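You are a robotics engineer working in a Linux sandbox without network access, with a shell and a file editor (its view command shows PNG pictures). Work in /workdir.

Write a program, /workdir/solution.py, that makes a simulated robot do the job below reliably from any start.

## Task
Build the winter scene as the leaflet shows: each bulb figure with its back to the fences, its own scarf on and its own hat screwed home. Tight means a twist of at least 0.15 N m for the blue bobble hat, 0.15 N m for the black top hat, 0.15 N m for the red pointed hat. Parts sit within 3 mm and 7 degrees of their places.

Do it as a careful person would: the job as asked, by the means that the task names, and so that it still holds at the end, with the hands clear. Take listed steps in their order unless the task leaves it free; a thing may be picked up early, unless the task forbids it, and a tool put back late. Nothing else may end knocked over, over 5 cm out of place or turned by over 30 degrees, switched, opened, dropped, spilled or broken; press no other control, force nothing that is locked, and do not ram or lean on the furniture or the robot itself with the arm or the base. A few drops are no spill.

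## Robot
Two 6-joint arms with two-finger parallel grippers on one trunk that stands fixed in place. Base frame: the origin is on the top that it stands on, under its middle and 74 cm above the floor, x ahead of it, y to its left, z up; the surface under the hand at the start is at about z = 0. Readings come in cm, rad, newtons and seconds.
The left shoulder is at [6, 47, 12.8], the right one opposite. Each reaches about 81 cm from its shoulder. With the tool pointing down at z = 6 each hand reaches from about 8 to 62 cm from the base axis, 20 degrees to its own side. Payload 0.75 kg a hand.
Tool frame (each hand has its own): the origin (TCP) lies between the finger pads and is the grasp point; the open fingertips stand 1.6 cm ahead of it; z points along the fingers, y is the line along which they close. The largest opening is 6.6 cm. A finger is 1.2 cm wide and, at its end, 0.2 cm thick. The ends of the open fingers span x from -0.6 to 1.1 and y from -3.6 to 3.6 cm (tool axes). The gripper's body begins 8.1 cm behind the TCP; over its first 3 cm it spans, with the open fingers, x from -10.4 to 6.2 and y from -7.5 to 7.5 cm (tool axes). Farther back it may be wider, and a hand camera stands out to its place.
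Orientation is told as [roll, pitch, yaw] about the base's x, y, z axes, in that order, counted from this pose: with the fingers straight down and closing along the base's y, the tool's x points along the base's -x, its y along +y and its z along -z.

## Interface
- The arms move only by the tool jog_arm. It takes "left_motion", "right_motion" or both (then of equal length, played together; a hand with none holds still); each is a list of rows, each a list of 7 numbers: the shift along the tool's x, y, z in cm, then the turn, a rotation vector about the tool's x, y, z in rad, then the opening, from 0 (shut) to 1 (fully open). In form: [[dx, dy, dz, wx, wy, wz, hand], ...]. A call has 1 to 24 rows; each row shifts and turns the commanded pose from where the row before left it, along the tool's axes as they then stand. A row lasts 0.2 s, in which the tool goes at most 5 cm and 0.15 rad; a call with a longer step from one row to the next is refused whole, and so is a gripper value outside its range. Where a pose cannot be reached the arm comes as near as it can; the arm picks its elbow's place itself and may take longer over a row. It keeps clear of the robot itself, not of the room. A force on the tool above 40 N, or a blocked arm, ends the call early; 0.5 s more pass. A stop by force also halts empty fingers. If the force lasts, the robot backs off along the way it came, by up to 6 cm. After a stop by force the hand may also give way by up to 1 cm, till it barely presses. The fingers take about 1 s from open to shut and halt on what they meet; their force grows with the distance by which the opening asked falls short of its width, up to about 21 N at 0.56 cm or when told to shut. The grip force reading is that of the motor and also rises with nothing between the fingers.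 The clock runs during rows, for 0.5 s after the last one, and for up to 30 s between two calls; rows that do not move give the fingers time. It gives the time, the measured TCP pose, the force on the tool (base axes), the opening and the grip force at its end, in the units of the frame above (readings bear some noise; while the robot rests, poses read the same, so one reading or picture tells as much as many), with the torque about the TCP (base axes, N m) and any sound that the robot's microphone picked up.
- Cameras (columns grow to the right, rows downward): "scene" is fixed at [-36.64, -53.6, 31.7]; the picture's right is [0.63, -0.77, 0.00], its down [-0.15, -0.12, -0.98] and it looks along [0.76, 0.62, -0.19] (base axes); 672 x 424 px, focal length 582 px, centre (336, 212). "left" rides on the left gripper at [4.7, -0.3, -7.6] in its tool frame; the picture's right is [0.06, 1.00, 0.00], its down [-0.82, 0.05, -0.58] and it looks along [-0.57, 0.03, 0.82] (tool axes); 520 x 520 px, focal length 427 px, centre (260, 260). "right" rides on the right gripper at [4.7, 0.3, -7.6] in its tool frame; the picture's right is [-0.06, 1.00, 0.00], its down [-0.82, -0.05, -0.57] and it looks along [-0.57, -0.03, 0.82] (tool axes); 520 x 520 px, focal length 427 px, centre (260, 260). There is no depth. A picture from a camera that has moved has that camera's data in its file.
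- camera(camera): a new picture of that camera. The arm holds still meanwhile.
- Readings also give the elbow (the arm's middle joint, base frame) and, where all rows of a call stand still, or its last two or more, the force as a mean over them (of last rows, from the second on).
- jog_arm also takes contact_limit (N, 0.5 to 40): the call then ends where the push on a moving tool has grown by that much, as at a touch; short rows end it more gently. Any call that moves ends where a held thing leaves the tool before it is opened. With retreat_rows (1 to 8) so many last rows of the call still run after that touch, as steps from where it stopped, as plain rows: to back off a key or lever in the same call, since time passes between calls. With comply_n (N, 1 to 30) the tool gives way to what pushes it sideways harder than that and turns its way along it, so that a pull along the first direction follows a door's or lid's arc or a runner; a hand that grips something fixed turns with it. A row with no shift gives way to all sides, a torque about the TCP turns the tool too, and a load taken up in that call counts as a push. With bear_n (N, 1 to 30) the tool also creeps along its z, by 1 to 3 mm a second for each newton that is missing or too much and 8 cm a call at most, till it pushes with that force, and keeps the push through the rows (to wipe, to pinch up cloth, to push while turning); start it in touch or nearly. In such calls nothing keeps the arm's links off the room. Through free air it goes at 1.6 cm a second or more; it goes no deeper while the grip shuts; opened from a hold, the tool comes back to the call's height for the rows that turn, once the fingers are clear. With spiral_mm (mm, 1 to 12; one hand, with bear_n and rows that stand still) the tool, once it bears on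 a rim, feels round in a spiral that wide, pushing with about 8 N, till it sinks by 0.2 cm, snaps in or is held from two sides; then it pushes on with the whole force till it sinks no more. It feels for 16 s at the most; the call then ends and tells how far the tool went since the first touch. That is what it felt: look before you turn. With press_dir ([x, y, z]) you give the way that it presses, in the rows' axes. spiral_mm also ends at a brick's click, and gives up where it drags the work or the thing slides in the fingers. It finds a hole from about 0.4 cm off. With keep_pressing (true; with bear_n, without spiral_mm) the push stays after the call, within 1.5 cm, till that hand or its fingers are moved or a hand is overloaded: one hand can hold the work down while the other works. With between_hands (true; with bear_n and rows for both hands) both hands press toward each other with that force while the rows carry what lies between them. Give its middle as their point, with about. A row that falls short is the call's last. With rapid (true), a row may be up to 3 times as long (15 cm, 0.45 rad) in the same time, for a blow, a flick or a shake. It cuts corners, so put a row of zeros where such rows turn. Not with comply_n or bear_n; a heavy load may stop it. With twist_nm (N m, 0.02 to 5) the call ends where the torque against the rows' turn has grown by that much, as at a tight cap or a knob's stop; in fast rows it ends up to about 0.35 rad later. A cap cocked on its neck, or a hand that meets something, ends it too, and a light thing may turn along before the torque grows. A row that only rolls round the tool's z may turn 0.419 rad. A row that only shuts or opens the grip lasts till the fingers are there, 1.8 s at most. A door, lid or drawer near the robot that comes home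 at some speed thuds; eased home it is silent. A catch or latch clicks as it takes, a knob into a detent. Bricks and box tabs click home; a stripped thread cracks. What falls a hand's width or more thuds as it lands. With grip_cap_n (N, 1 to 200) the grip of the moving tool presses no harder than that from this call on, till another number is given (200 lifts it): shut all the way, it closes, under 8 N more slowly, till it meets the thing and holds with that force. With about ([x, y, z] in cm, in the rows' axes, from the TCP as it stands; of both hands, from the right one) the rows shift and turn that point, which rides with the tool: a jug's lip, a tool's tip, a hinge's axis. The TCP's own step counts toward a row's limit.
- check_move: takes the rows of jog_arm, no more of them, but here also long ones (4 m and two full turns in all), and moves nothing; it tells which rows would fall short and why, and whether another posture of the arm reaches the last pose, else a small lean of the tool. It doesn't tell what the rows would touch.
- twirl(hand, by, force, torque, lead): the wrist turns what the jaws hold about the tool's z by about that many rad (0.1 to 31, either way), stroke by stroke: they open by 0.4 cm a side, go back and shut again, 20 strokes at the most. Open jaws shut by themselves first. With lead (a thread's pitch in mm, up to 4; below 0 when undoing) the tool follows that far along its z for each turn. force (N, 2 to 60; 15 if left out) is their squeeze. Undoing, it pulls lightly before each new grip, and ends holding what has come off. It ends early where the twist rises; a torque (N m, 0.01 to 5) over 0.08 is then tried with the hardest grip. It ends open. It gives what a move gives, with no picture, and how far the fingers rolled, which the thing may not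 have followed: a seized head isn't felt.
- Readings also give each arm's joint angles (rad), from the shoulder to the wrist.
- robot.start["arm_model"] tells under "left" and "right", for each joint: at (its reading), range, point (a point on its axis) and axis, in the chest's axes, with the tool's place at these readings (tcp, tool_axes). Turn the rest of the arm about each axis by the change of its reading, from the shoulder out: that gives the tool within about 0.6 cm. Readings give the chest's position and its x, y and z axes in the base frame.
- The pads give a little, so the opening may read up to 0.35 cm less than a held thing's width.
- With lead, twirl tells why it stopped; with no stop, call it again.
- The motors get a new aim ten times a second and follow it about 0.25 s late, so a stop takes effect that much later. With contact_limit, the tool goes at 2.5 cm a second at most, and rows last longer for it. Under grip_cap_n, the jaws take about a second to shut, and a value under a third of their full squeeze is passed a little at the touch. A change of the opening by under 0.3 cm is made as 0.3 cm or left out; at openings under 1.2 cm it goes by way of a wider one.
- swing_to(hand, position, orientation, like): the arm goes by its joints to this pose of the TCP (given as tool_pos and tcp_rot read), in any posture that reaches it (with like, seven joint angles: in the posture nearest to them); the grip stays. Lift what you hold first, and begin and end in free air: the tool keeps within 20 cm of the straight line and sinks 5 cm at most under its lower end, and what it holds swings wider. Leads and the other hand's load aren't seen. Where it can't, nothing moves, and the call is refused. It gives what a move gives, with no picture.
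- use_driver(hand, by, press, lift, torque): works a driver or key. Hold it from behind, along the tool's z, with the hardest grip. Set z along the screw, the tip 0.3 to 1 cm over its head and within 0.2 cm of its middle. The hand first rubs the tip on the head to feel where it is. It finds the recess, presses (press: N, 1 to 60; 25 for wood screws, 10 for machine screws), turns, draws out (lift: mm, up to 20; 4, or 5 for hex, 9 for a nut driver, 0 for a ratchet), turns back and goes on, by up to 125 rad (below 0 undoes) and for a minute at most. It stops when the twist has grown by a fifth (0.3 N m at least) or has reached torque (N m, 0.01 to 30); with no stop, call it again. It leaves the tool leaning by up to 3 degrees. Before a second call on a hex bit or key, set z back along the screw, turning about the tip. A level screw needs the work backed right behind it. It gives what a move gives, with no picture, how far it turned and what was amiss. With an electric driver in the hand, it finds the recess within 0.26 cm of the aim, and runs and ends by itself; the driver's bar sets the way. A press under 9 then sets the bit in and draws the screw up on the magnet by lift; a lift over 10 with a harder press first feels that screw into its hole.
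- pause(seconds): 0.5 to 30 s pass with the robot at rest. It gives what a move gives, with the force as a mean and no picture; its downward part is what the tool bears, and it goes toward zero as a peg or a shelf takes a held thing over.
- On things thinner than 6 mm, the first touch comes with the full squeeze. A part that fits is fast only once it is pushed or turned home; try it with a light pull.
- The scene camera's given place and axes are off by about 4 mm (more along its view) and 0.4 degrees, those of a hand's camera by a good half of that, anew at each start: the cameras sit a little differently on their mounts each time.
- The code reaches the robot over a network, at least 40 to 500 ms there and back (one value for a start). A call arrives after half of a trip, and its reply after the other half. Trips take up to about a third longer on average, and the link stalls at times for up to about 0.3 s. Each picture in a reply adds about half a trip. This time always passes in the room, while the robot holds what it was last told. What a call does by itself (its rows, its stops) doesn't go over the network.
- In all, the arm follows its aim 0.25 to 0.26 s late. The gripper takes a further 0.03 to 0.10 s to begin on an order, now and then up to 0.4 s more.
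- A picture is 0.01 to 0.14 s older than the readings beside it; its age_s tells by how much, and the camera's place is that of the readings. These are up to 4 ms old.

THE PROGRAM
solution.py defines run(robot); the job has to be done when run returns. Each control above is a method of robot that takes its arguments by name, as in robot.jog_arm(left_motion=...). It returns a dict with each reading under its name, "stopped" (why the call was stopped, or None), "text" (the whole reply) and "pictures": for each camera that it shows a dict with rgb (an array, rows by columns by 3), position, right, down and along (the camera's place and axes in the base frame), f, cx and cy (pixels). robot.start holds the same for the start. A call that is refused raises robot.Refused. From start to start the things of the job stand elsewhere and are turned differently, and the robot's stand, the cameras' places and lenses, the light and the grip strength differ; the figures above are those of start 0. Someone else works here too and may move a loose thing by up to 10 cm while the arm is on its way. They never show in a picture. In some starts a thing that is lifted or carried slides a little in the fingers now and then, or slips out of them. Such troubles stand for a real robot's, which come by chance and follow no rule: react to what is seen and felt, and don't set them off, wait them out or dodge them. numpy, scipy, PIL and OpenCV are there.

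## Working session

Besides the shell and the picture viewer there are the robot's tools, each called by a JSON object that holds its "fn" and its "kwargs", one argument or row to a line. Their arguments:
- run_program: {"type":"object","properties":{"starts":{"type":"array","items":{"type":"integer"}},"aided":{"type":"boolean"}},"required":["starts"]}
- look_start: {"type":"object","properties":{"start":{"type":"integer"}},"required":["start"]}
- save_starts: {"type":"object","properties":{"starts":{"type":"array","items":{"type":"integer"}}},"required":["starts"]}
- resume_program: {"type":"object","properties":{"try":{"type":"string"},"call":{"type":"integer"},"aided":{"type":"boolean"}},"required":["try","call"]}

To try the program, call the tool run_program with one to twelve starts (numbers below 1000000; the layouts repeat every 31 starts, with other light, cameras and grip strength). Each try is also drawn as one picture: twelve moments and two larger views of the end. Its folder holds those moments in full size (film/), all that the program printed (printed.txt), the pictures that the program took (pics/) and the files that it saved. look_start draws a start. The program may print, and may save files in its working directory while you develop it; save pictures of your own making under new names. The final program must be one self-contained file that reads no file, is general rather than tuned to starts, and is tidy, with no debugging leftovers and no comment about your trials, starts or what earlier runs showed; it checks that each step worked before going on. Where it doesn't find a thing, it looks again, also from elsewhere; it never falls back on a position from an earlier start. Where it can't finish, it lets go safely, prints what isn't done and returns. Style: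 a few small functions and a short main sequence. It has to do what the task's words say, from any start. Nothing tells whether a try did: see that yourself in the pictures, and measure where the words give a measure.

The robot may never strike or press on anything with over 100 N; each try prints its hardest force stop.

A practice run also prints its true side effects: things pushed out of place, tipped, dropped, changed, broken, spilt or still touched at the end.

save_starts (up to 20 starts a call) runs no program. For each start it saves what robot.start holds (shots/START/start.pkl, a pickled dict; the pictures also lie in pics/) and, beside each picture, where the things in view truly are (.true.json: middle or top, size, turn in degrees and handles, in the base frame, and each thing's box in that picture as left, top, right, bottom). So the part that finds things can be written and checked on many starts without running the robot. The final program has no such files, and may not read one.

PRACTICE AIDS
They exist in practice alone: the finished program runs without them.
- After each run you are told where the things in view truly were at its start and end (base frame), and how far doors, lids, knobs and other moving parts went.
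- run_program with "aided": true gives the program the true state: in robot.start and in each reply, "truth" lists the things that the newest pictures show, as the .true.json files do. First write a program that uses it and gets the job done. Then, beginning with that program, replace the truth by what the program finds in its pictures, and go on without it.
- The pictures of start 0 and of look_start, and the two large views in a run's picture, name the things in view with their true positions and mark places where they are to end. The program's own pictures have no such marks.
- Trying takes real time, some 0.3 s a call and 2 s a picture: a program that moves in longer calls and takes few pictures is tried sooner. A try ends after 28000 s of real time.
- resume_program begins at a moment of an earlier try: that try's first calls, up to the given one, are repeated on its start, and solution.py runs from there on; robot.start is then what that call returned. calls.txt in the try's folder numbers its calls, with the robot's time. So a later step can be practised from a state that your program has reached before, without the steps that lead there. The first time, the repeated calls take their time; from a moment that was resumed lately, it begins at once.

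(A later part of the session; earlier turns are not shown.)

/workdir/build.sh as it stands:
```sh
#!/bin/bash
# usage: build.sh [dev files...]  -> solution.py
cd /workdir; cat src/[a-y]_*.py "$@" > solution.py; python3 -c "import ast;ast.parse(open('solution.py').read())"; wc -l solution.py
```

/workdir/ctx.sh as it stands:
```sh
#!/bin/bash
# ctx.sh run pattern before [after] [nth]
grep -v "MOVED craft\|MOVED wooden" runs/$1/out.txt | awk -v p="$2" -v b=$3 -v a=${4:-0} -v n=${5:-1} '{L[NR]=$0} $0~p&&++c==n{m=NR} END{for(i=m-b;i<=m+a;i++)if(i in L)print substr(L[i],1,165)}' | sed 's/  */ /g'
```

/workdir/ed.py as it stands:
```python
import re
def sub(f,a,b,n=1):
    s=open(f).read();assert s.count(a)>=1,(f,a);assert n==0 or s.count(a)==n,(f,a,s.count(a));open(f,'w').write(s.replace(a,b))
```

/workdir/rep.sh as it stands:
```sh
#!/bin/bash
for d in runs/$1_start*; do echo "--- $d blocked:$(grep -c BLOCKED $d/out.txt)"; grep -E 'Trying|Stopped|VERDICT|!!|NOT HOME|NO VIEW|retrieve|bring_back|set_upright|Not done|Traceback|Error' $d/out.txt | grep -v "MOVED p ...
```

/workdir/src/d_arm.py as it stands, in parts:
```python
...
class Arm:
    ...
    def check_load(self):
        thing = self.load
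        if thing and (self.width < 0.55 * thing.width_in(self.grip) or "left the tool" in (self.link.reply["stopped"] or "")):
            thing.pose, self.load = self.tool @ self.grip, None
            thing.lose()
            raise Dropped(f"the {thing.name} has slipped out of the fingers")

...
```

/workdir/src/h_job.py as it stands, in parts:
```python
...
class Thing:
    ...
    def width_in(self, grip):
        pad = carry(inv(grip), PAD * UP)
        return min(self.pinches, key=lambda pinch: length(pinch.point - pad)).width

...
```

```bash
cd /workdir; grep -v "MOVED craft\|MOVED wooden\|stroke\|edge\|turned\|final" runs/089_start179/out.txt | cut -c1-150 | sed 's/  */ /g' | head -150
```

```text
 958 == bobble hat 2 cpu2 real0 mem417 call419
 969 near [0, 1] m1.11(l0.46 s0.65 n160) Terr[0.13 0.1 0.22] tilt 0/0 
 973 plan right p30 @[-0. 0. 1.8] in
 983 last 3 m0.72(l0.30 s0.72 n88) [ 0.01 0.1 -0.1 ] Terr[0.15 0.2 0.12] tilt 0/0
 991 grasp right 3.43 [ 0.02 0. -0.01]
 1025 base s0.52 n62 d[ 0.06 -0.17 0.01] t0.0 y0.0
 1025 load [5, 6, 7] s0.50 n116 d[ 0.07 -0.11 -0.01] t0.7 y-0.0 Tmm[-0.4 -0.7 1.2] tilt 1/0
 1033 lineup 8s d[ 0.03 0. -0.25] t1.0 y-0.1
 1045 home d[ 0.09 -0. 0.02] t1.4 y0.1 [ 7.5 12.1 5.1] 3.43
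 1050 !!MOVED penguin bulb [39.1, 9.6, 6.5] -169.0 0 -> [39.1, 9.5, 9.3] -171.0 2
 1050 !!MOVED yellow scarf ring [39.1, 9.7, 7.4] 88.0 3 -> [39.1, 9.5, 10.3] 87.0 2
 1050 !!ALONG True [-0.15 0.2 ]
 1050 !!JOIN bring_back bobble hat
 1062 ease True [-0.47 -0.06 -0.59]
 1072 !!MOVED penguin bulb [39.1, 9.6, 9.3] -171.0 2 -> [38.7, 9.3, 7.6] -171.0 1
 1072 !!MOVED yellow scarf ring [39.1, 9.5, 10.3] 87.0 2 -> [38.8, 9.3, 8.6] 87.0 1
 1080 base s0.90 n99 d[-0.07 -0.02 0. ] t0.0 y-0.1
 1080 load [10, 11, 12] s0.57 n348 d[-0.07 -0.11 0.02] t1.3 y-2.0 Tmm[-0.8 -0.4 16.5] tilt 1/1 yaw0
 1093 lineup 13s d[-0.03 -0.04 0.01] t0.4 y-0.2
 1100 BLOCKED d[-0.26 -0.26 1.03] t0.7 y-0.2
 1111 !!MOVED penguin bulb [38.7, 9.3, 7.5] -171.0 1 -> [39.2, 9.5, 8.7] -171.0 1
 1111 !!MOVED yellow scarf ring [38.7, 9.3, 8.5] 87.0 1 -> [39.2, 9.5, 9.7] 87.0 0
 1119 base s0.99 n103 d[-0.02 -0.02 0. ] t0.0 y0.1
 1119 load [13, 14, 15] s0.58 n349 d[-0.09 -0.02 -0.02] t0.8 y-2.1 Tmm[-0.1 0.2 15.9] tilt 1/1 yaw-1
 1141 lineup 21s d[ 0.02 -0.06 -0.05] t0.2 y0.0
 1146 BLOCKED d[-0.11 -0.22 1.12] t0.5 y0.1
 1157 !!MOVED penguin bulb [39.1, 9.5, 8.7] -171.0 1 -> [39.1, 9.7, 8.1] -171.0 0
 1157 !!MOVED yellow scarf ring [39.1, 9.5, 9.7] 87.0 0 -> [39.1, 9.7, 9.1] 86.0 1
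 1166 base s0.90 n85 d[-0.01 0.02 0. ] t0.0 y-0.0
 1166 load [16, 17, 18] s0.52 n314 d[-0.05 -0.06 -0.01] t0.7 y-2.8 Tmm[-0.9 0.6 15.5] tilt 0/0 yaw0
 1212 lineup 46s d[-0.02 -0.04 0.24] t0.4 y0.2
 1218 BLOCKED d[-0.21 -0.27 1.11] t1.0 y0.1
 1222 ease True [ 0.07 -0.02 -0.63]
 1242 base s0.90 n82 d[ 0. -0.01 0. ] t0.0 y-0.1
 1242 load [19, 20, 21] s0.54 n324 d[-0.1 -0.13 0.04] t1.0 y-1.6 Tmm[-0.1 0.7 16.5] tilt 0/0 yaw0
 1267 lineup 26s d[-0.06 -0.03 -0.04] t0.2 y0.2
 1272 BLOCKED d[-0.05 -0.02 1.04] t0.6 y0.1
 1276 ease True [ 0.05 0.18 -0.41]
 1284 !!MOVED penguin bulb [39.1, 10.0, 7.9] -171.0 0 -> [39.3, 9.7, 8.2] -169.0 0
 1284 !!MOVED yellow scarf ring [39.1, 10.0, 8.9] 87.0 1 -> [39.3, 9.7, 9.2] 89.0 0
 1293 base s0.99 n90 d[-0. -0.01 0.01] t0.0 y0.0
 1293 load [22, 23, 24] s0.54 n325 d[-0.08 -0.03 -0.06] t0.1 y-0.5 Tmm[-0.2 0.7 15.6] tilt 0/0 yaw-1
 1312 lineup 18s d[-0.01 -0.03 -0.03] t0.8 y-0.0
 1317 BLOCKED d[-0.08 -0.03 1.05] t0.6 y-0.0
 1329 !!MOVED penguin bulb [39.3, 9.8, 8.1] -169.0 0 -> [39.1, 9.6, 8.4] -169.0 1
 1329 !!MOVED yellow scarf ring [39.3, 9.8, 9.1] 89.0 0 -> [39.1, 9.6, 9.4] 89.0 1
 1337 base s0.99 n78 d[0.02 0.01 0.01] t0.0 y0.1
 1337 load [25, 26, 27] s0.54 n315 d[-0.05 -0.09 0.04] t1.0 y0.9 Tmm[-0.2 0.9 15.8] tilt 1/1 yaw0
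 1359 lineup 21s d[0.05 0.01 0.03] t0.4 y-0.2
 1366 BLOCKED d[ 0.06 -0.08 1.05] t0.2 y-0.1
 1386 base s1.00 n85 d[ 0.01 -0.01 0. ] t0.0 y0.1
 1386 load [28, 29, 30] s0.56 n346 d[ 0.02 0.06 -0.06] t0.7 y-1.4 Tmm[-0.7 0.2 15.3] tilt 1/1 yaw-1
 1407 lineup 21s d[-0. 0.04 -0.04] t0.5 y0.2
 1420 home d[-0.07 0.07 -0.03] t0.3 y0.2 [ 8.8 16.2 3.7] 3.33
 1420 roll 0.28 room 5.0
 1430 == penguin 3 cpu27 real290 mem417 call628
 1432 !!MOVED yellow scarf ring [39.2, 9.6, 9.8] 88.0 1 -> [39.0, 9.6, 7.4] 89.0 0
 1432 !!MOVED blue bobble hat [39.3, 9.6, 15.4] 101.0 1 -> [39.0, 9.6, 13.1] 102.0 0
 1442 near [31, 32] m0.67(l0.14 s0.53 n242) face Terr[0.01 0.09 1.57] tilt 0/0 yaw3 | d[ 0.05 -0.07 0.05] t0.0 y2.3
 1455 near [31, 32, 33] m0.68(l0.16 s0.52 n324) face Terr[-0.01 0.09 1.57] tilt 0/0 yaw2 | d[ 0.07 -0.08 0.06] t0.0 y2.2
 1460 near [31, 32, 33, 34] m0.73(l0.20 s0.53 n457) face Terr[-0.01 0.12 1.59] tilt 0/0 yaw2 | d[ 0.07 -0.1 0.08] t0.0 y1.5
 1460 == yellow scarf 3 cpu31 real306 mem417 call639
 1478 near [35, 36] m0.59(l0.12 s0.68 n103) Terr[-0.02 0.05 -0.06] tilt 0/0 | d[ 0.09 -0.04 -0.06] t0.0 y0.1
 1483 near [35, 36, 37] m0.87(l0.15 s0.72 n167) Terr[-0. 0.05 -0.07] tilt 0/0 | d[ 0.07 -0.03 -0.07] t0.0 y5.1
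 1483 == bobble hat 3 cpu33 real316 mem417 call647
 1493 near [38, 39] m1.05(l0.52 s0.56 n141) Terr[-0.02 0.04 0.11] tilt 0/0 | d[ 0.08 -0.03 0.15] t0.0 y-0.4
 1502 last 40 m0.69(l0.24 s0.75 n92) [0. 0.02 0. ] Terr[ 0.07 0.05 -0.04] tilt 0/0
 1659 == bobble hat 4 cpu34 real409 mem417 call711
 1669 near [41, 42] m0.95(l0.46 s0.55 n132) Terr[-0.14 -0.07 -0.02] tilt 0/0 | d[0.12 0.08 0.05] t0.0 y-3.6
 1669 == top hat 1 cpu35 real414 mem417 call716
 1681 near [43, 44] m1.05(l0.41 s0.71 n135) Terr[0.21 0.11 0.15] tilt 0/0 
 1681 plan right p20 @[0. 0. 1.8] in
 1689 last 45 m0.21(l-0.15 s0.85 n63) [ 0.05 0.04 -0. ] Terr[0.26 0.15 0.15] tilt 0/0
 1696 grasp right 3.33 [-0.11 0. -0.01]
 1727 base s0.66 n102 d[ 0.11 -0.03 -0.01] t0.3 y0.0
 1727 load [47, 48, 49] s0.56 n101 d[0.22 0.18 0.01] t1.8 y0.0 Tmm[ 0.1 -1.2 0.1] tilt 1/0
 1746 lineup 19s d[-0.04 0.04 0.15] t0.8 y0.0
 1761 home d[ 0.02 0.14 -0.03] t0.5 y0.1 [ 5.9 11.8 4.4] 3.33
 1764 !!MOVED snowman bulb [30.3, 7.9, 6.5] -169.0 0 -> [30.2, 7.7, 9.4] -169.0 2
 1764 !!MOVED red scarf ring [30.3, 7.9, 7.4] 91.0 0 -> [30.3, 7.6, 10.4] 91.0 4
 1764 !!ALONG True [-0.15 0.16]
 1764 !!JOIN bring_back top hat
 1782 !!MOVED snowman bulb [30.2, 7.7, 9.4] -169.0 2 -> [30.1, 8.0, 8.6] -169.0 2
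 1782 !!MOVED red scarf ring [30.3, 7.7, 10.4] 91.0 4 -> [30.2, 8.0, 9.6] 91.0 4
 1791 base s0.94 n145 d[ 0. -0.05 0. ] t0.0 y-0.1
 1791 load [52, 53, 54] s0.56 n324 d[-0.01 -0.42 0.09] t2.0 y-0.9 Tmm[-1.2 1.4 10.1] tilt 2/2 yaw-0
 1813 lineup 22s d[-0.03 0.01 0.14] t0.2 y0.0
 1826 home d[-0.11 -0.11 0.03] t0.6 y0.1 [ 6.2 14.7 4.3] 3.33
 1826 roll -0.28 room 5.0
 1837 == snowman 3 cpu45 real505 mem417 call795
 1840 !!MOVED red scarf ring [30.1, 8.0, 9.8] 91.0 4 -> [30.3, 7.9, 7.4] 92.0 2
 1840 !!MOVED black top hat [30.1, 7.8, 14.8] 14.0 2 -> [30.3, 7.9, 12.5] 15.0 0
 1849 near [55, 56] m0.88(l0.21 s0.67 n288) face Terr[-0.05 0. 0.94] tilt 0/0 yaw-3 | d[-0.01 0.03 -0.01] t0.0 y-2.2
 1849 == red scarf 3 cpu46 real511 mem417 call800
 1860 near [57, 58] m0.90(l0.25 s0.77 n127) Terr[-0.01 -0.05 -0.02] tilt 0/2 | d[-0.04 0.09 -0.01] t0.0 y-1.5
 1860 == top hat 2 cpu47 real516 mem417 call804
 1872 near [59, 60] m1.16(l0.45 s0.75 n142) Terr[-0.09 0.02 -0.03] tilt 0/0 | d[ 0.02 0.01 -0.02] t0.0 y-2.1
 1889 last 61 m0.46(l0.26 s0.56 n54) [ 0.03 -0.02 0.01] Terr[-0.04 0.02 -0. ] tilt 0/0
 2045 == top hat 3 cpu49 real608 mem417 call868
 2058 near [62, 63] m0.70(l0.13 s0.67 n127) Terr[ 0.05 -0.01 0.02] tilt 0/0 | d[-0.01 0.05 0.05] t0.0 y0.0
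 2068 near [62, 63, 64] m0.91(l0.21 s0.69 n197) Terr[ 0.06 -0.01 0.01] tilt 0/0 | d[-0.02 0.05 0.05] t0.0 y0.0
 2068 == pointed hat 1 cpu51 real618 mem417 call876
 2079 near [65, 66] m1.30(l0.49 s0.81 n217) Terr[0.1 0.2 0.15] tilt 109/109 
 2079 plan right p80 @[0. 0. 1.7] in
 2090 last 67 m0.73(l0.31 s0.62 n103) [ 0.08 -0.11 -0. ] Terr[0.18 0.09 0.14] tilt 109/109
 2098 grasp right 3.43 [-0.05 0. -0.11]
 2128 base s0.76 n101 d[0.19 0.14 0.01] t0.2 y-0.0
 2128 load [69, 70, 71] s0.46 n122 d[-0.18 -0.08 0.02] t0.5 y-0.0 Tmm[-0. 0.1 0. ] tilt 1/1
 2143 lineup 15s d[0.03 0.02 0.08] t0.5 y0.2
 2158 home d[ 0.11 -0.07 -0.05] t1.2 y-0.1 [-0.4 0.3 6. ] 3.43
 2162 !!MOVED elf bulb [21.3, 6.2, 6.5] -169.0 0 -> [21.4, 6.1, 7.0] -170.0 1
 2162 !!MOVED purple scarf ring [21.3, 6.2, 7.4] -59.0 4 -> [21.4, 6.2, 8.0] -60.0 1
 2162 !!ALONG True [-0.15 0.05]
 2162 !!JOIN bring_back pointed hat
 2175 !!MOVED elf bulb [21.4, 6.1, 7.2] -170.0 1 -> [21.2, 6.4, 8.9] -170.0 2
 2175 !!MOVED purple scarf ring [21.4, 6.2, 8.2] -60.0 1 -> [21.2, 6.4, 9.8] -60.0 1
 2182 base s0.87 n88 d[ 0.01 -0.02 0. ] t0.0 y-0.0
 2182 load [74, 75, 76] s0.58 n309 d[-0.05 -0.38 -0. ] t1.0 y-2.1 Tmm[-0.4 0.7 23.4] tilt 1/2 yaw-1
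 2218 lineup 37s d[-0.06 0.03 0.02] t0.3 y-0.1
 2224 BLOCKED d[-0.06 -0.2 0.9 ] t0.5 y-0.2
 2231 !!MOVED elf bulb [21.1, 6.4, 8.7] -170.0 2 -> [21.3, 6.1, 8.5] -169.0 2
 2231 !!MOVED purple scarf ring [21.1, 6.4, 9.7] -60.0 1 -> [21.4, 6.1, 9.5] -59.0 1
 2237 base s0.94 n77 d[ 0.01 0.03 -0. ] t0.0 y0.0
 2237 load [77, 78, 79] s0.66 n385 d[ 0.08 -0.27 0.04] t2.4 y-0.1 Tmm[-0.6 0.6 22.6] tilt 2/2 yaw-0
 2260 lineup 23s d[-0.02 -0.02 0.09] t0.5 y-0.1
 2272 home d[ 0.02 -0.2 -0.02] t0.5 y-0.1 [-0.9 -2.8 6.6] 3.33
 2272 roll 0.28 room 3.8
 2277 !! stopped in row 6 (right hand): the held thing left the tool; [] [(array([ 0.95, 0.52, 1.75, 1.73, 1.04, -2.12]), array([22., 5., 12.]
Trying again: the elf has slipped out of the fingers.
 2289 review
 2296 !!MOVED pale blue plaque [30.8, 5.2, 0.9] -169.0 0 -> [30.7, 4.0, 0.9] -165.0 0
 2296 !!MOVED penguin bulb [39.1, 9.6, 6.5] -172.0 0 -> [38.7, 9.0, 6.5] -168.0 0
 2296 !!MOVED yellow scarf ring [39.0, 9.6, 7.4] 87.0 1 -> [38.7, 9.0, 7.4] 91.0 1
 2296 !!MOVED snowman bulb [30.2, 7.9, 6.5] -170.0 0 -> [30.0, 6.7, 6.5] -167.0 0
 2296 !!MOVED red scarf ring [30.2, 7.9, 7.4] 89.0 0 -> [30.0, 6.7, 7.4] 93.0 0
 2296 !!MOVED elf bulb [21.3, 6.1, 8.6] -169.0 2 -> [24.1, -9.2, 3.1] -169.0 92
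 2296 !!MOVED purple scarf ring [21.3, 6.1, 9.5] -59.0 1 -> [24.6, -12.2, 2.7] 49.0 108
 2296 !!MOVED blue bobble hat [39.1, 9.6, 12.4] 105.0 0 -> [38.7, 9.0, 12.4] 109.0 0
 2296 !!MOVED black top hat [30.2, 7.9, 11.8] 18.0 0 -> [30.0, 6.7, 11.8] 22.0 0
 2304 plaque moved d[0.3 1.12 0.01] t0.0 y3.7 Terr[-0.02 0.01 0. ] tilt 0/0
 2325 near bobble hat [82, 83, 84, 85] m1.16(l0.52 s0.65 n257) Terr[-0.05 -0.02 -0.02] tilt 0/0 | d[0.03 0.04 0.04] t0.0 y1.1
 2325 near top hat [82, 83, 84, 85] m1.04(l0.33 s0.71 n199) Terr[ 0.02 -0.05 -0.02] tilt 0/0 | d[-0.03 0.08 -0. ] t0.0 y0.0
 2325 == elf 3 cpu67 real761 mem417 call994
 2372 find elf [86, 87, 88, 89, 90, 91, 92, 93] m0.42(l0.02 s0.40 n438) face Terr[-0.28 -2.05 -0.57] tilt 98/92
 2488 find elf 20 m1.02(l0.30 s0.72 n935) face Terr[ 0.53 -2.27 -0.08] tilt 92/92
 2505 near [114, 115] m0.88(l0.21 s0.67 n369) face Terr[ 0.52 -2.32 -0.13] tilt 91/92 
 2505 find elf [114, 115] m0.88(l0.21 s0.67 n368) face Terr[ 0.52 -2.32 -0.13] tilt 91/92
 2516 plan right p50 @[ 0. 0. 11.8] [ 18. -13. 0.]
 2528 last 117 m0.27(l-0.03 s0.60 n75) [0.08 0.04 0.01] Terr[ 0.6 -2.28 -0.12] tilt 91/92
 2535 grasp right 3.43 [ 0.13 -0. -0.09]
```

```bash
cd /workdir; python3 - <<'E'
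from ed import sub
sub('src/d_arm.py','''        thing = self.load
        if thing and (self.width < 0.55 * thing.width_in(self.grip) or "left the tool" in (self.link.reply["stopped"] or "")):
''','''        thing, reported = self.load, "left the tool" in (self.link.reply["stopped"] or "")
        if thing and not self.opening and (reported or self.width < 0.55 * thing.width_in(self.grip)):
''')
E
./ctx.sh 088_start179 "finds no way" 14 30 | grep -v MOVED; grep -c "no way" runs/0[678]*/out.txt | grep -v ":0"
```

```text
 1670 home d[-0.34 0.36 0.05] t1.4 y-0.3 [ 0.3 -2. 8.5] 3.43
 1678 == penguin 5 cpu63 real773 mem417 call719
 1689 near [79, 80] m0.63(l0.15 s0.48 n206) face Terr[-0.03 0.02 1.61] tilt 0/0 yaw-3 | d[-0.06 0.02 0.07] t0.1 y-5.4
 1694 near [79, 80, 81] m0.67(l0.13 s0.53 n349) face Terr[-0.03 0.03 1.59] tilt 0/0 yaw-3 | d[-0.06 0.02 0.05] t0.1 y-4.8
 1699 near [79, 80, 81, 82] m0.75(l0.19 s0.55 n492) face Terr[-0.06 0.06 1.55] tilt 0/0 yaw-2 | d[-0.04 -0.01 0.01] t0.1 y-4.1
 1699 review
 1726 near red scarf [84, 85, 86, 87] m0.99(l0.27 s0.72 n217) Terr[-0.05 -0.05 -0.09] tilt 0/0 | d[ 0.06 0.07 -0.1 ] t0.1 y-3.8
 1726 near purple scarf [84, 85, 86, 87] m1.08(l0.23 s0.85 n225) Terr[-0.03 -0.07 -0.07] tilt 4/4 | d[ 0.01 -0.05 -0.07] t4.2 y-0.0
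 1726 == yellow scarf 3 cpu72 real802 mem417 call740
 1741 near [88, 89] m0.80(l0.12 s0.80 n127) Terr[-0.07 0.06 -0.11] tilt 10/9 | d[ 0.01 0.2 -0.02] t9.8 y4.1
 1746 set_upright
 1746 plan left p0 @[0. 0. 1.] in
Trying again: the left arm finds no way.
 1762 review
 1788 near red scarf [92, 93, 94, 95] m0.91(l0.23 s0.68 n192) Terr[-0.06 -0.03 -0.06] tilt 0/0 | d[ 0.03 0.07 -0.08] t0.1 y0.0
 1788 near purple scarf [92, 93, 94, 95] m1.08(l0.25 s0.83 n187) Terr[-0.08 -0.02 -0.03] tilt 0/4 | d[-0.12 -0.04 -0.03] t0.1 y-6.4
 1788 == yellow scarf 4 cpu82 real835 mem417 call762
 1802 near [96, 97] m0.77(l0.06 s0.85 n126) Terr[ 0.01 0.03 -0.13] tilt 9/9 | d[-0.08 0.26 -0.05] t8.7 y3.9
 1807 set_upright
 1807 plan left p0 @[0. 0. 1.] in
Trying again: the left arm finds no way.
 1824 review
 1850 near red scarf [100, 101, 102, 103] m0.89(l0.23 s0.66 n185) Terr[-0.06 0.01 0. ] tilt 0/0 | d[ 0. 0.08 -0.01] t0.1 y1.2
 1850 near purple scarf [100, 101, 102, 103] m1.09(l0.27 s0.82 n182) Terr[-0.09 -0.02 -0.05] tilt 0/4 | d[-0.11 -0.08 -0.05] t0.1 y-0.1
 1850 == yellow scarf 5 cpu92 real867 mem417 call784
 1862 near [104, 105] m0.78(l0.13 s0.84 n117) Terr[ 0.01 0.01 -0.13] tilt 9/9 | d[-0.07 0.27 -0.05] t8.5 y4.0
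 1866 set_upright
 1866 plan left p0 @[0. 0. 1.] in
Trying again: the left arm finds no way.
 1881 review
 1907 near red scarf [108, 109, 110, 111] m0.95(l0.24 s0.71 n200) Terr[-0.06 0.01 0.02] tilt 0/0 | d[0. 0.08 0.01] t0.1 y-0.4
 1907 near purple scarf [108, 109, 110, 111] m1.08(l0.27 s0.81 n178) Terr[-0.09 -0. -0.03] tilt 0/4 | d[-0.12 -0.07 -0.03] t0.1 y1.2
 1907 == yellow scarf 6 cpu100 real895 mem417 call806
 1920 near [112, 113] m0.75(l0.09 s0.81 n123) Terr[-0.01 0.05 -0.14] tilt 9/9 | d[-0.01 0.24 -0.05] t9.1 y-2.5
 1925 set_upright
 1925 plan left p0 @[0. 0. 1.] in
Trying again: the left arm finds no way.
 1940 review
 1969 near red scarf [116, 117, 118, 119] m1.03(l0.32 s0.71 n187) Terr[-0.07 -0.01 0.03] tilt 0/0 | d[0.02 0.06 0.02] t0.1 y-0.0
 1969 near purple scarf [116, 117, 118, 119] m0.83(l0.15 s0.85 n121) Terr[ 0.05 -0.02 -0.05] tilt 5/4 | d[ 0.02 0.06 -0.04] t4.9 y-0.1
 1969 == yellow scarf 7 cpu108 real926 mem417 call828
 1983 near [120, 121] m0.74(l0.10 s0.78 n123) Terr[-0.07 0.06 -0.12] tilt 10/9 | d[ 0.01 0.19 -0.04] t10.1 y7.4
 1989 near [120, 121, 122] m0.86(l0.12 s0.74 n173) Terr[-0.05 0.07 -0.13] tilt 10/9 | d[-0.02 0.18 -0.05] t10.3 y6.0
runs/068_start132/out.txt:6
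runs/088_start179/out.txt:4
```

```bash
cd /workdir; ./rep.sh 068 160 8 | grep -A9 start132; ./ctx.sh 088_start179 "== yellow scarf 7" 0 12 | grep -v MOVED; grep -l "start132\|132" -r runs/*/calls.txt 2>/dev/null | head -0; ls -d runs/*start132
```

```text
--- runs/068_start132 blocked:0
  863   NOT HOME d[-0.33  0.09  0.94] t1.2 y-0.5 [-0.4 -0.2  1.5] 5.43
 1157   !! stopped in row 22 (right hand): the held thing left the tool;  [] [(array([ 1.2 ,  0.45,  1.29, -0.06,  1.43, -0.41]), array([24., -3., 13.]), array(
Trying again: the fingers have slipped off the bobble hat.
 1172   !!MOVED penguin bulb [23.4, -2.8, 6.5] 20.0 0 -> [23.4, -1.8, 6.7] 19.0 11
 1172   !!MOVED yellow scarf ring [23.4, -2.8, 7.4] -2.0 1 -> [23.3, -1.6, 7.6] 0.0 14
 1279   !!MOVED blue bobble hat [23.4, -0.6, 12.5] 62.0 11 -> [23.0, -1.1, 12.4] 62.0 9
 1422   !!MOVED penguin bulb [23.2, -2.0, 6.6] 20.0 9 -> [23.2, -2.4, 6.5] 18.0 0
 1422   !!MOVED yellow scarf ring [23.1, -1.8, 7.6] 0.0 13 -> [23.1, -2.4, 7.4] -2.0 4
--- runs/068_start133 blocked:3
 1969 == yellow scarf 7 cpu108 real926 mem417 call828
 1983 near [120, 121] m0.74(l0.10 s0.78 n123) Terr[-0.07 0.06 -0.12] tilt 10/9 | d[ 0.01 0.19 -0.04] t10.1 y7.4
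 1989 near [120, 121, 122] m0.86(l0.12 s0.74 n173) Terr[-0.05 0.07 -0.13] tilt 10/9 | d[-0.02 0.18 -0.05] t10.3 y6.0
 1993 set_upright
 1993 plan left p0 @[0. 0. 0.8] in
 2006 last 124 m-0.09(l-0.15 s0.65 n15) [ 0.06 -0.07 0.01] Terr[ 0.01 0. -0.12] tilt 10/9
 2013 grasp left 5.54 [-0.12 0. -0.05]
 2021 == yellow scarf 8 cpu113 real950 mem417 call852
 2029 near [125, 126] m0.72(l0.16 s0.73 n116) Terr[ 0.01 0.06 -0.16] tilt 8/9 | d[-0.07 -0.07 -0.08] t7.7 y-4.0
 2039 near [125, 126, 127] m0.91(l0.19 s0.72 n169) Terr[ 0. 0.05 -0.13] tilt 9/9 | d[-0.06 -0.07 -0.05] t8.6 y-4.2
 2043 set_upright
 2043 plan left p0 @[0. 0. 0.8] in
 2050 last 129 m-0.03(l-0.15 s0.71 n25) [-0.01 -0.08 0.01] Terr[-0. -0.02 -0.13] tilt 9/9
runs/068_start132
runs/072_start132
```

```bash
cd /workdir; ./ctx.sh 088_start179 "== yellow scarf 8" 0 60 | grep -v "MOVED\|near red\|near purple\|review" | head -60; grep -h "final" runs/088_start179/out.txt | cut -c1-90; echo; grep -h "final.*scarf" runs/0[678][2348]_start*/out.txt | awk '{print $(NF-2)}' | sort -n | uniq -c
```

```text
 2021 == yellow scarf 8 cpu113 real950 mem417 call852
 2029 near [125, 126] m0.72(l0.16 s0.73 n116) Terr[ 0.01 0.06 -0.16] tilt 8/9 | d[-0.07 -0.07 -0.08] t7.7 y-4.0
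 2039 near [125, 126, 127] m0.91(l0.19 s0.72 n169) Terr[ 0. 0.05 -0.13] tilt 9/9 | d[-0.06 -0.07 -0.05] t8.6 y-4.2
 2043 set_upright
 2043 plan left p0 @[0. 0. 0.8] in
 2050 last 129 m-0.03(l-0.15 s0.71 n25) [-0.01 -0.08 0.01] Terr[-0. -0.02 -0.13] tilt 9/9
 2058 grasp left 5.47 [-0.06 0. 0.01]
 2066 == yellow scarf 9 cpu117 real972 mem417 call874
 2090 near [130, 131] m0.68(l0.03 s0.82 n119) Terr[ 0.03 0.01 -0.08] tilt 0/2 | d[-0.13 0.02 -0.1 ] t0.1 y-0.0
 2095 near [130, 131, 132] m0.78(l0.06 s0.72 n160) Terr[ 0.03 0.01 -0.07] tilt 0/2 | d[-0.14 0.02 -0.09] t0.1 y3.3
 2095 == bobble hat 4 cpu125 real990 mem417 call882
 2105 near [133, 134] m1.03(l0.51 s0.56 n139) Terr[-0.07 -0.01 0.05] tilt 0/0 | d[-0.02 0.06 0.07] t0.1 y0.0
 2112 last 135 m0.63(l0.25 s0.69 n84) [ 0.08 -0.01 0.03] Terr[-0.03 0.03 0.01] tilt 0/0
 2130 stroke left lead [-1.43 -0.53 0.05] sag 0.51 moved [-0.15 0.02 -0.11] bend 1.14 True
 2150 stroke left lead [-1.39 -0.72 0.01] sag 0.51 moved [-0.04 -0.06 -0.01] bend 1.14 True
 2167 stroke left lead [-1.4 -0.65 -0.1 ] sag 0.51 moved [-0.06 -0. -0.02] bend 1.14 True
 2186 stroke left lead [-1.4 -0.69 -0.17] sag 0.51 moved [-0.05 -0.01 0.04] bend 1.14 True
 2204 stroke left lead [-1.38 -0.66 -0.27] sag 0.51 moved [-0.02 -0.03 0.02] bend 1.14 True
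 2221 stroke left lead [-1.39 -0.64 -0.39] sag 0.51 moved [-0.06 0.01 -0.02] bend 1.14 True
 2237 stroke left lead [-1.34 -0.78 -0.48] sag 0.51 moved [ 0.09 -0.15 -0.07] bend 1.15 False
 2244 turned 1.13 of 1.92 -> 12.5 left True [' w3.47 tq0.12', '! w3.43 tq-0.06']
 2249 edge 2 [ 0.03 -0.23 0.49] 0.4 -> [ 0.03 -0.17 -0.1 ] 0.3 lead [ 0.05 -0.4 -0.32]
 2255 stroke left lead [ 0. -0.32 -0.24] sag 0.00 moved [ 0.1 -0.05 -0.01] bend 1.14 False
 2261 turned 0.19 of 0.42 -> 12.7 left True ['! w3.43 tq-0.06', '! w3.33 tq0.05']
 2266 == bobble hat 5 cpu127 real1079 mem417 call947
 2276 near [136, 137] m0.94(l0.46 s0.56 n129) Terr[-0.15 -0.1 -0.04] tilt 0/0 | d[0.07 0.12 0. ] t0.1 y0.9
 2276 == top hat 1 cpu127 real1083 mem417 call952
 2288 near [138, 139] m1.02(l0.40 s0.70 n133) Terr[0.2 0.11 0.16] tilt 0/0 
 2288 plan right p20 @[0. 0. 1.8] in
 2298 last 140 m0.65(l0.30 s0.84 n62) [-0.06 0.04 -0. ] Terr[0.14 0.15 0.16] tilt 0/0
 2306 grasp right 3.37 [0.02 0. 0.11]
 2333 base s0.82 n92 d[-0.14 -0.02 0.02] t0.0 y-0.0
 2333 load [142, 143, 144] s0.67 n123 d[0.07 0.18 0.03] t2.6 y-0.0 Tmm[-0.3 0. 0.1] tilt 3/0
 2338 along? False [ 0.19 -0.15]
 2341 ease True [-0.2 -0.21 0.69]
 2349 base s0.68 n83 d[ 0.02 0.05 -0.03] t0.1 y0.0
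 2349 load [146, 147, 148] s0.59 n112 d[0.12 0.01 0.04] t2.3 y-0.0 Tmm[-0.5 0.6 1.4] tilt 2/3
 2364 lineup 15s d[ 0.03 -0.01 -0.11] t0.7 y-0.0
 2377 home d[ 0.09 -0.03 0.01] t0.3 y0.0 [ 5.8 12.5 6.4] 3.33
 2380 !!ALONG True [-0.15 0.14]
 2396 lineup 15s d[ 0.01 0.03 -0.08] t0.8 y-0.1
 2402 BLOCKED d[0. 0. 1.12] t0.4 y-0.0
 2406 NOT HOME d[-0.1 0.03 1.1 ] t0.6 y-0.1 [4.3 8.9 7.6] 3.33
 2406 roll -0.28 room 5.0
 2416 == top hat 2 cpu133 real1166 mem417 call1023
 2425 near [150, 151] m-0.16(l-0.19 s0.16 n30) Terr[-1.68 13.08 9.37] tilt 0/103 | d[ 0.13 0.02 -0.03] t0.2 y0.0
 2431 near [150, 151, 152] m-0.07(l-0.21 s0.29 n74) Terr[-1.2 14.14 9.69] tilt 6/103 | d[-0.9 0.58 0.3 ] t5.6 y1.1
 2442 near [150, 151, 152, 153] m-0.18(l-0.24 s0.16 n55) Terr[-1.66 13.08 9.36] tilt 0/103 | d[ 0.13 0.04 -0.04] t0.2 y0.0
 2486 find top hat [154, 155, 156, 157, 158, 159, 160, 161] m0.72(l0.12 s0.60 n201) Terr[-0.03 -0.07 -0.05] tilt 101/103
 2499 near [162, 163] m0.86(l0.22 s0.67 n143) Terr[-0.01 -0.04 0.04] tilt 102/103 
 2499 find top hat [162, 163] m0.27(l0.13 s0.32 n69) Terr[ 0.93 -1.12 -1.58] tilt 97/103
 2507 retrieve
 2517 near [165, 166] m-0.14(l-0.19 s0.16 n43) Terr[-0.19 7.68 1.88] tilt 0/103 | d[ 0.03 -0.1 -0.17] t0.1 y2.0
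 2517 find snowman [165, 166] m0.48(l0.03 s0.52 n129) Terr[-0.03 2.55 0.03] tilt 102/103
 2529 near [165, 166, 167] m-0.15(l-0.21 s0.16 n57) Terr[-0.23 7.48 1.9 ] tilt 0/103 | d[ 0.11 0.1 -0.15] t0.1 y0.7
 2529 find snowman [165, 166, 167] m0.62(l0.10 s0.52 n176) Terr[-0.03 2.65 0.11] tilt 99/103
 2538 near [165, 166, 167, 168] m0.59(l0.07 s0.52 n262) Terr[-0.05 2.66 0.17] tilt 97/103 
 4620  final penguin [0.01 0.06 0.06] tilt 0 yaw -2.0
 4620  final snowman [-0.02  0.05  0.06] tilt 0 yaw -2.0
 4620  final elf [-0.76  9.04 -2.24] tilt 111 yaw -4.0
 4620  final yellow scarf [-0.01 -0.03  0.  ] tilt 1 yaw 0.0
 4620  final red scarf [-0.04 -0.04  0.  ] tilt 2 yaw -0.0
 4620  final purple scarf [ 0.75 13.64 -5.2 ] tilt 136 yaw -0.0
 4620  final bobble hat [0.01 0.06 0.07] tilt 0 yaw -0.0
 4620  final top hat [-0.02  0.05  0.03] tilt 0 yaw -0.0
 4620  final pointed hat [  1.33  15.56 -11.64] tilt 111 yaw -0.0
 4620  final left fence [  2.41 -31.45   0.1 ] tilt 0 yaw 79.0
 4620  final right fence [ -6.99 -31.45   0.1 ] tilt 0 yaw 79.0
 4620  final left tree [  1.25 -31.46   0.1 ] tilt 0 yaw 0.0
 4620  final right tree [-23.75 -31.46   0.1 ] tilt 0 yaw 0.0

     21 0
     44 1
     38 2
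     40 3
     17 4
      1 11
      1 22
      1 135
      1 136
      1 177
```

```bash
cd /workdir; ./build.sh src/z_main.py exp/log.py
```

```text
2555 solution.py
```

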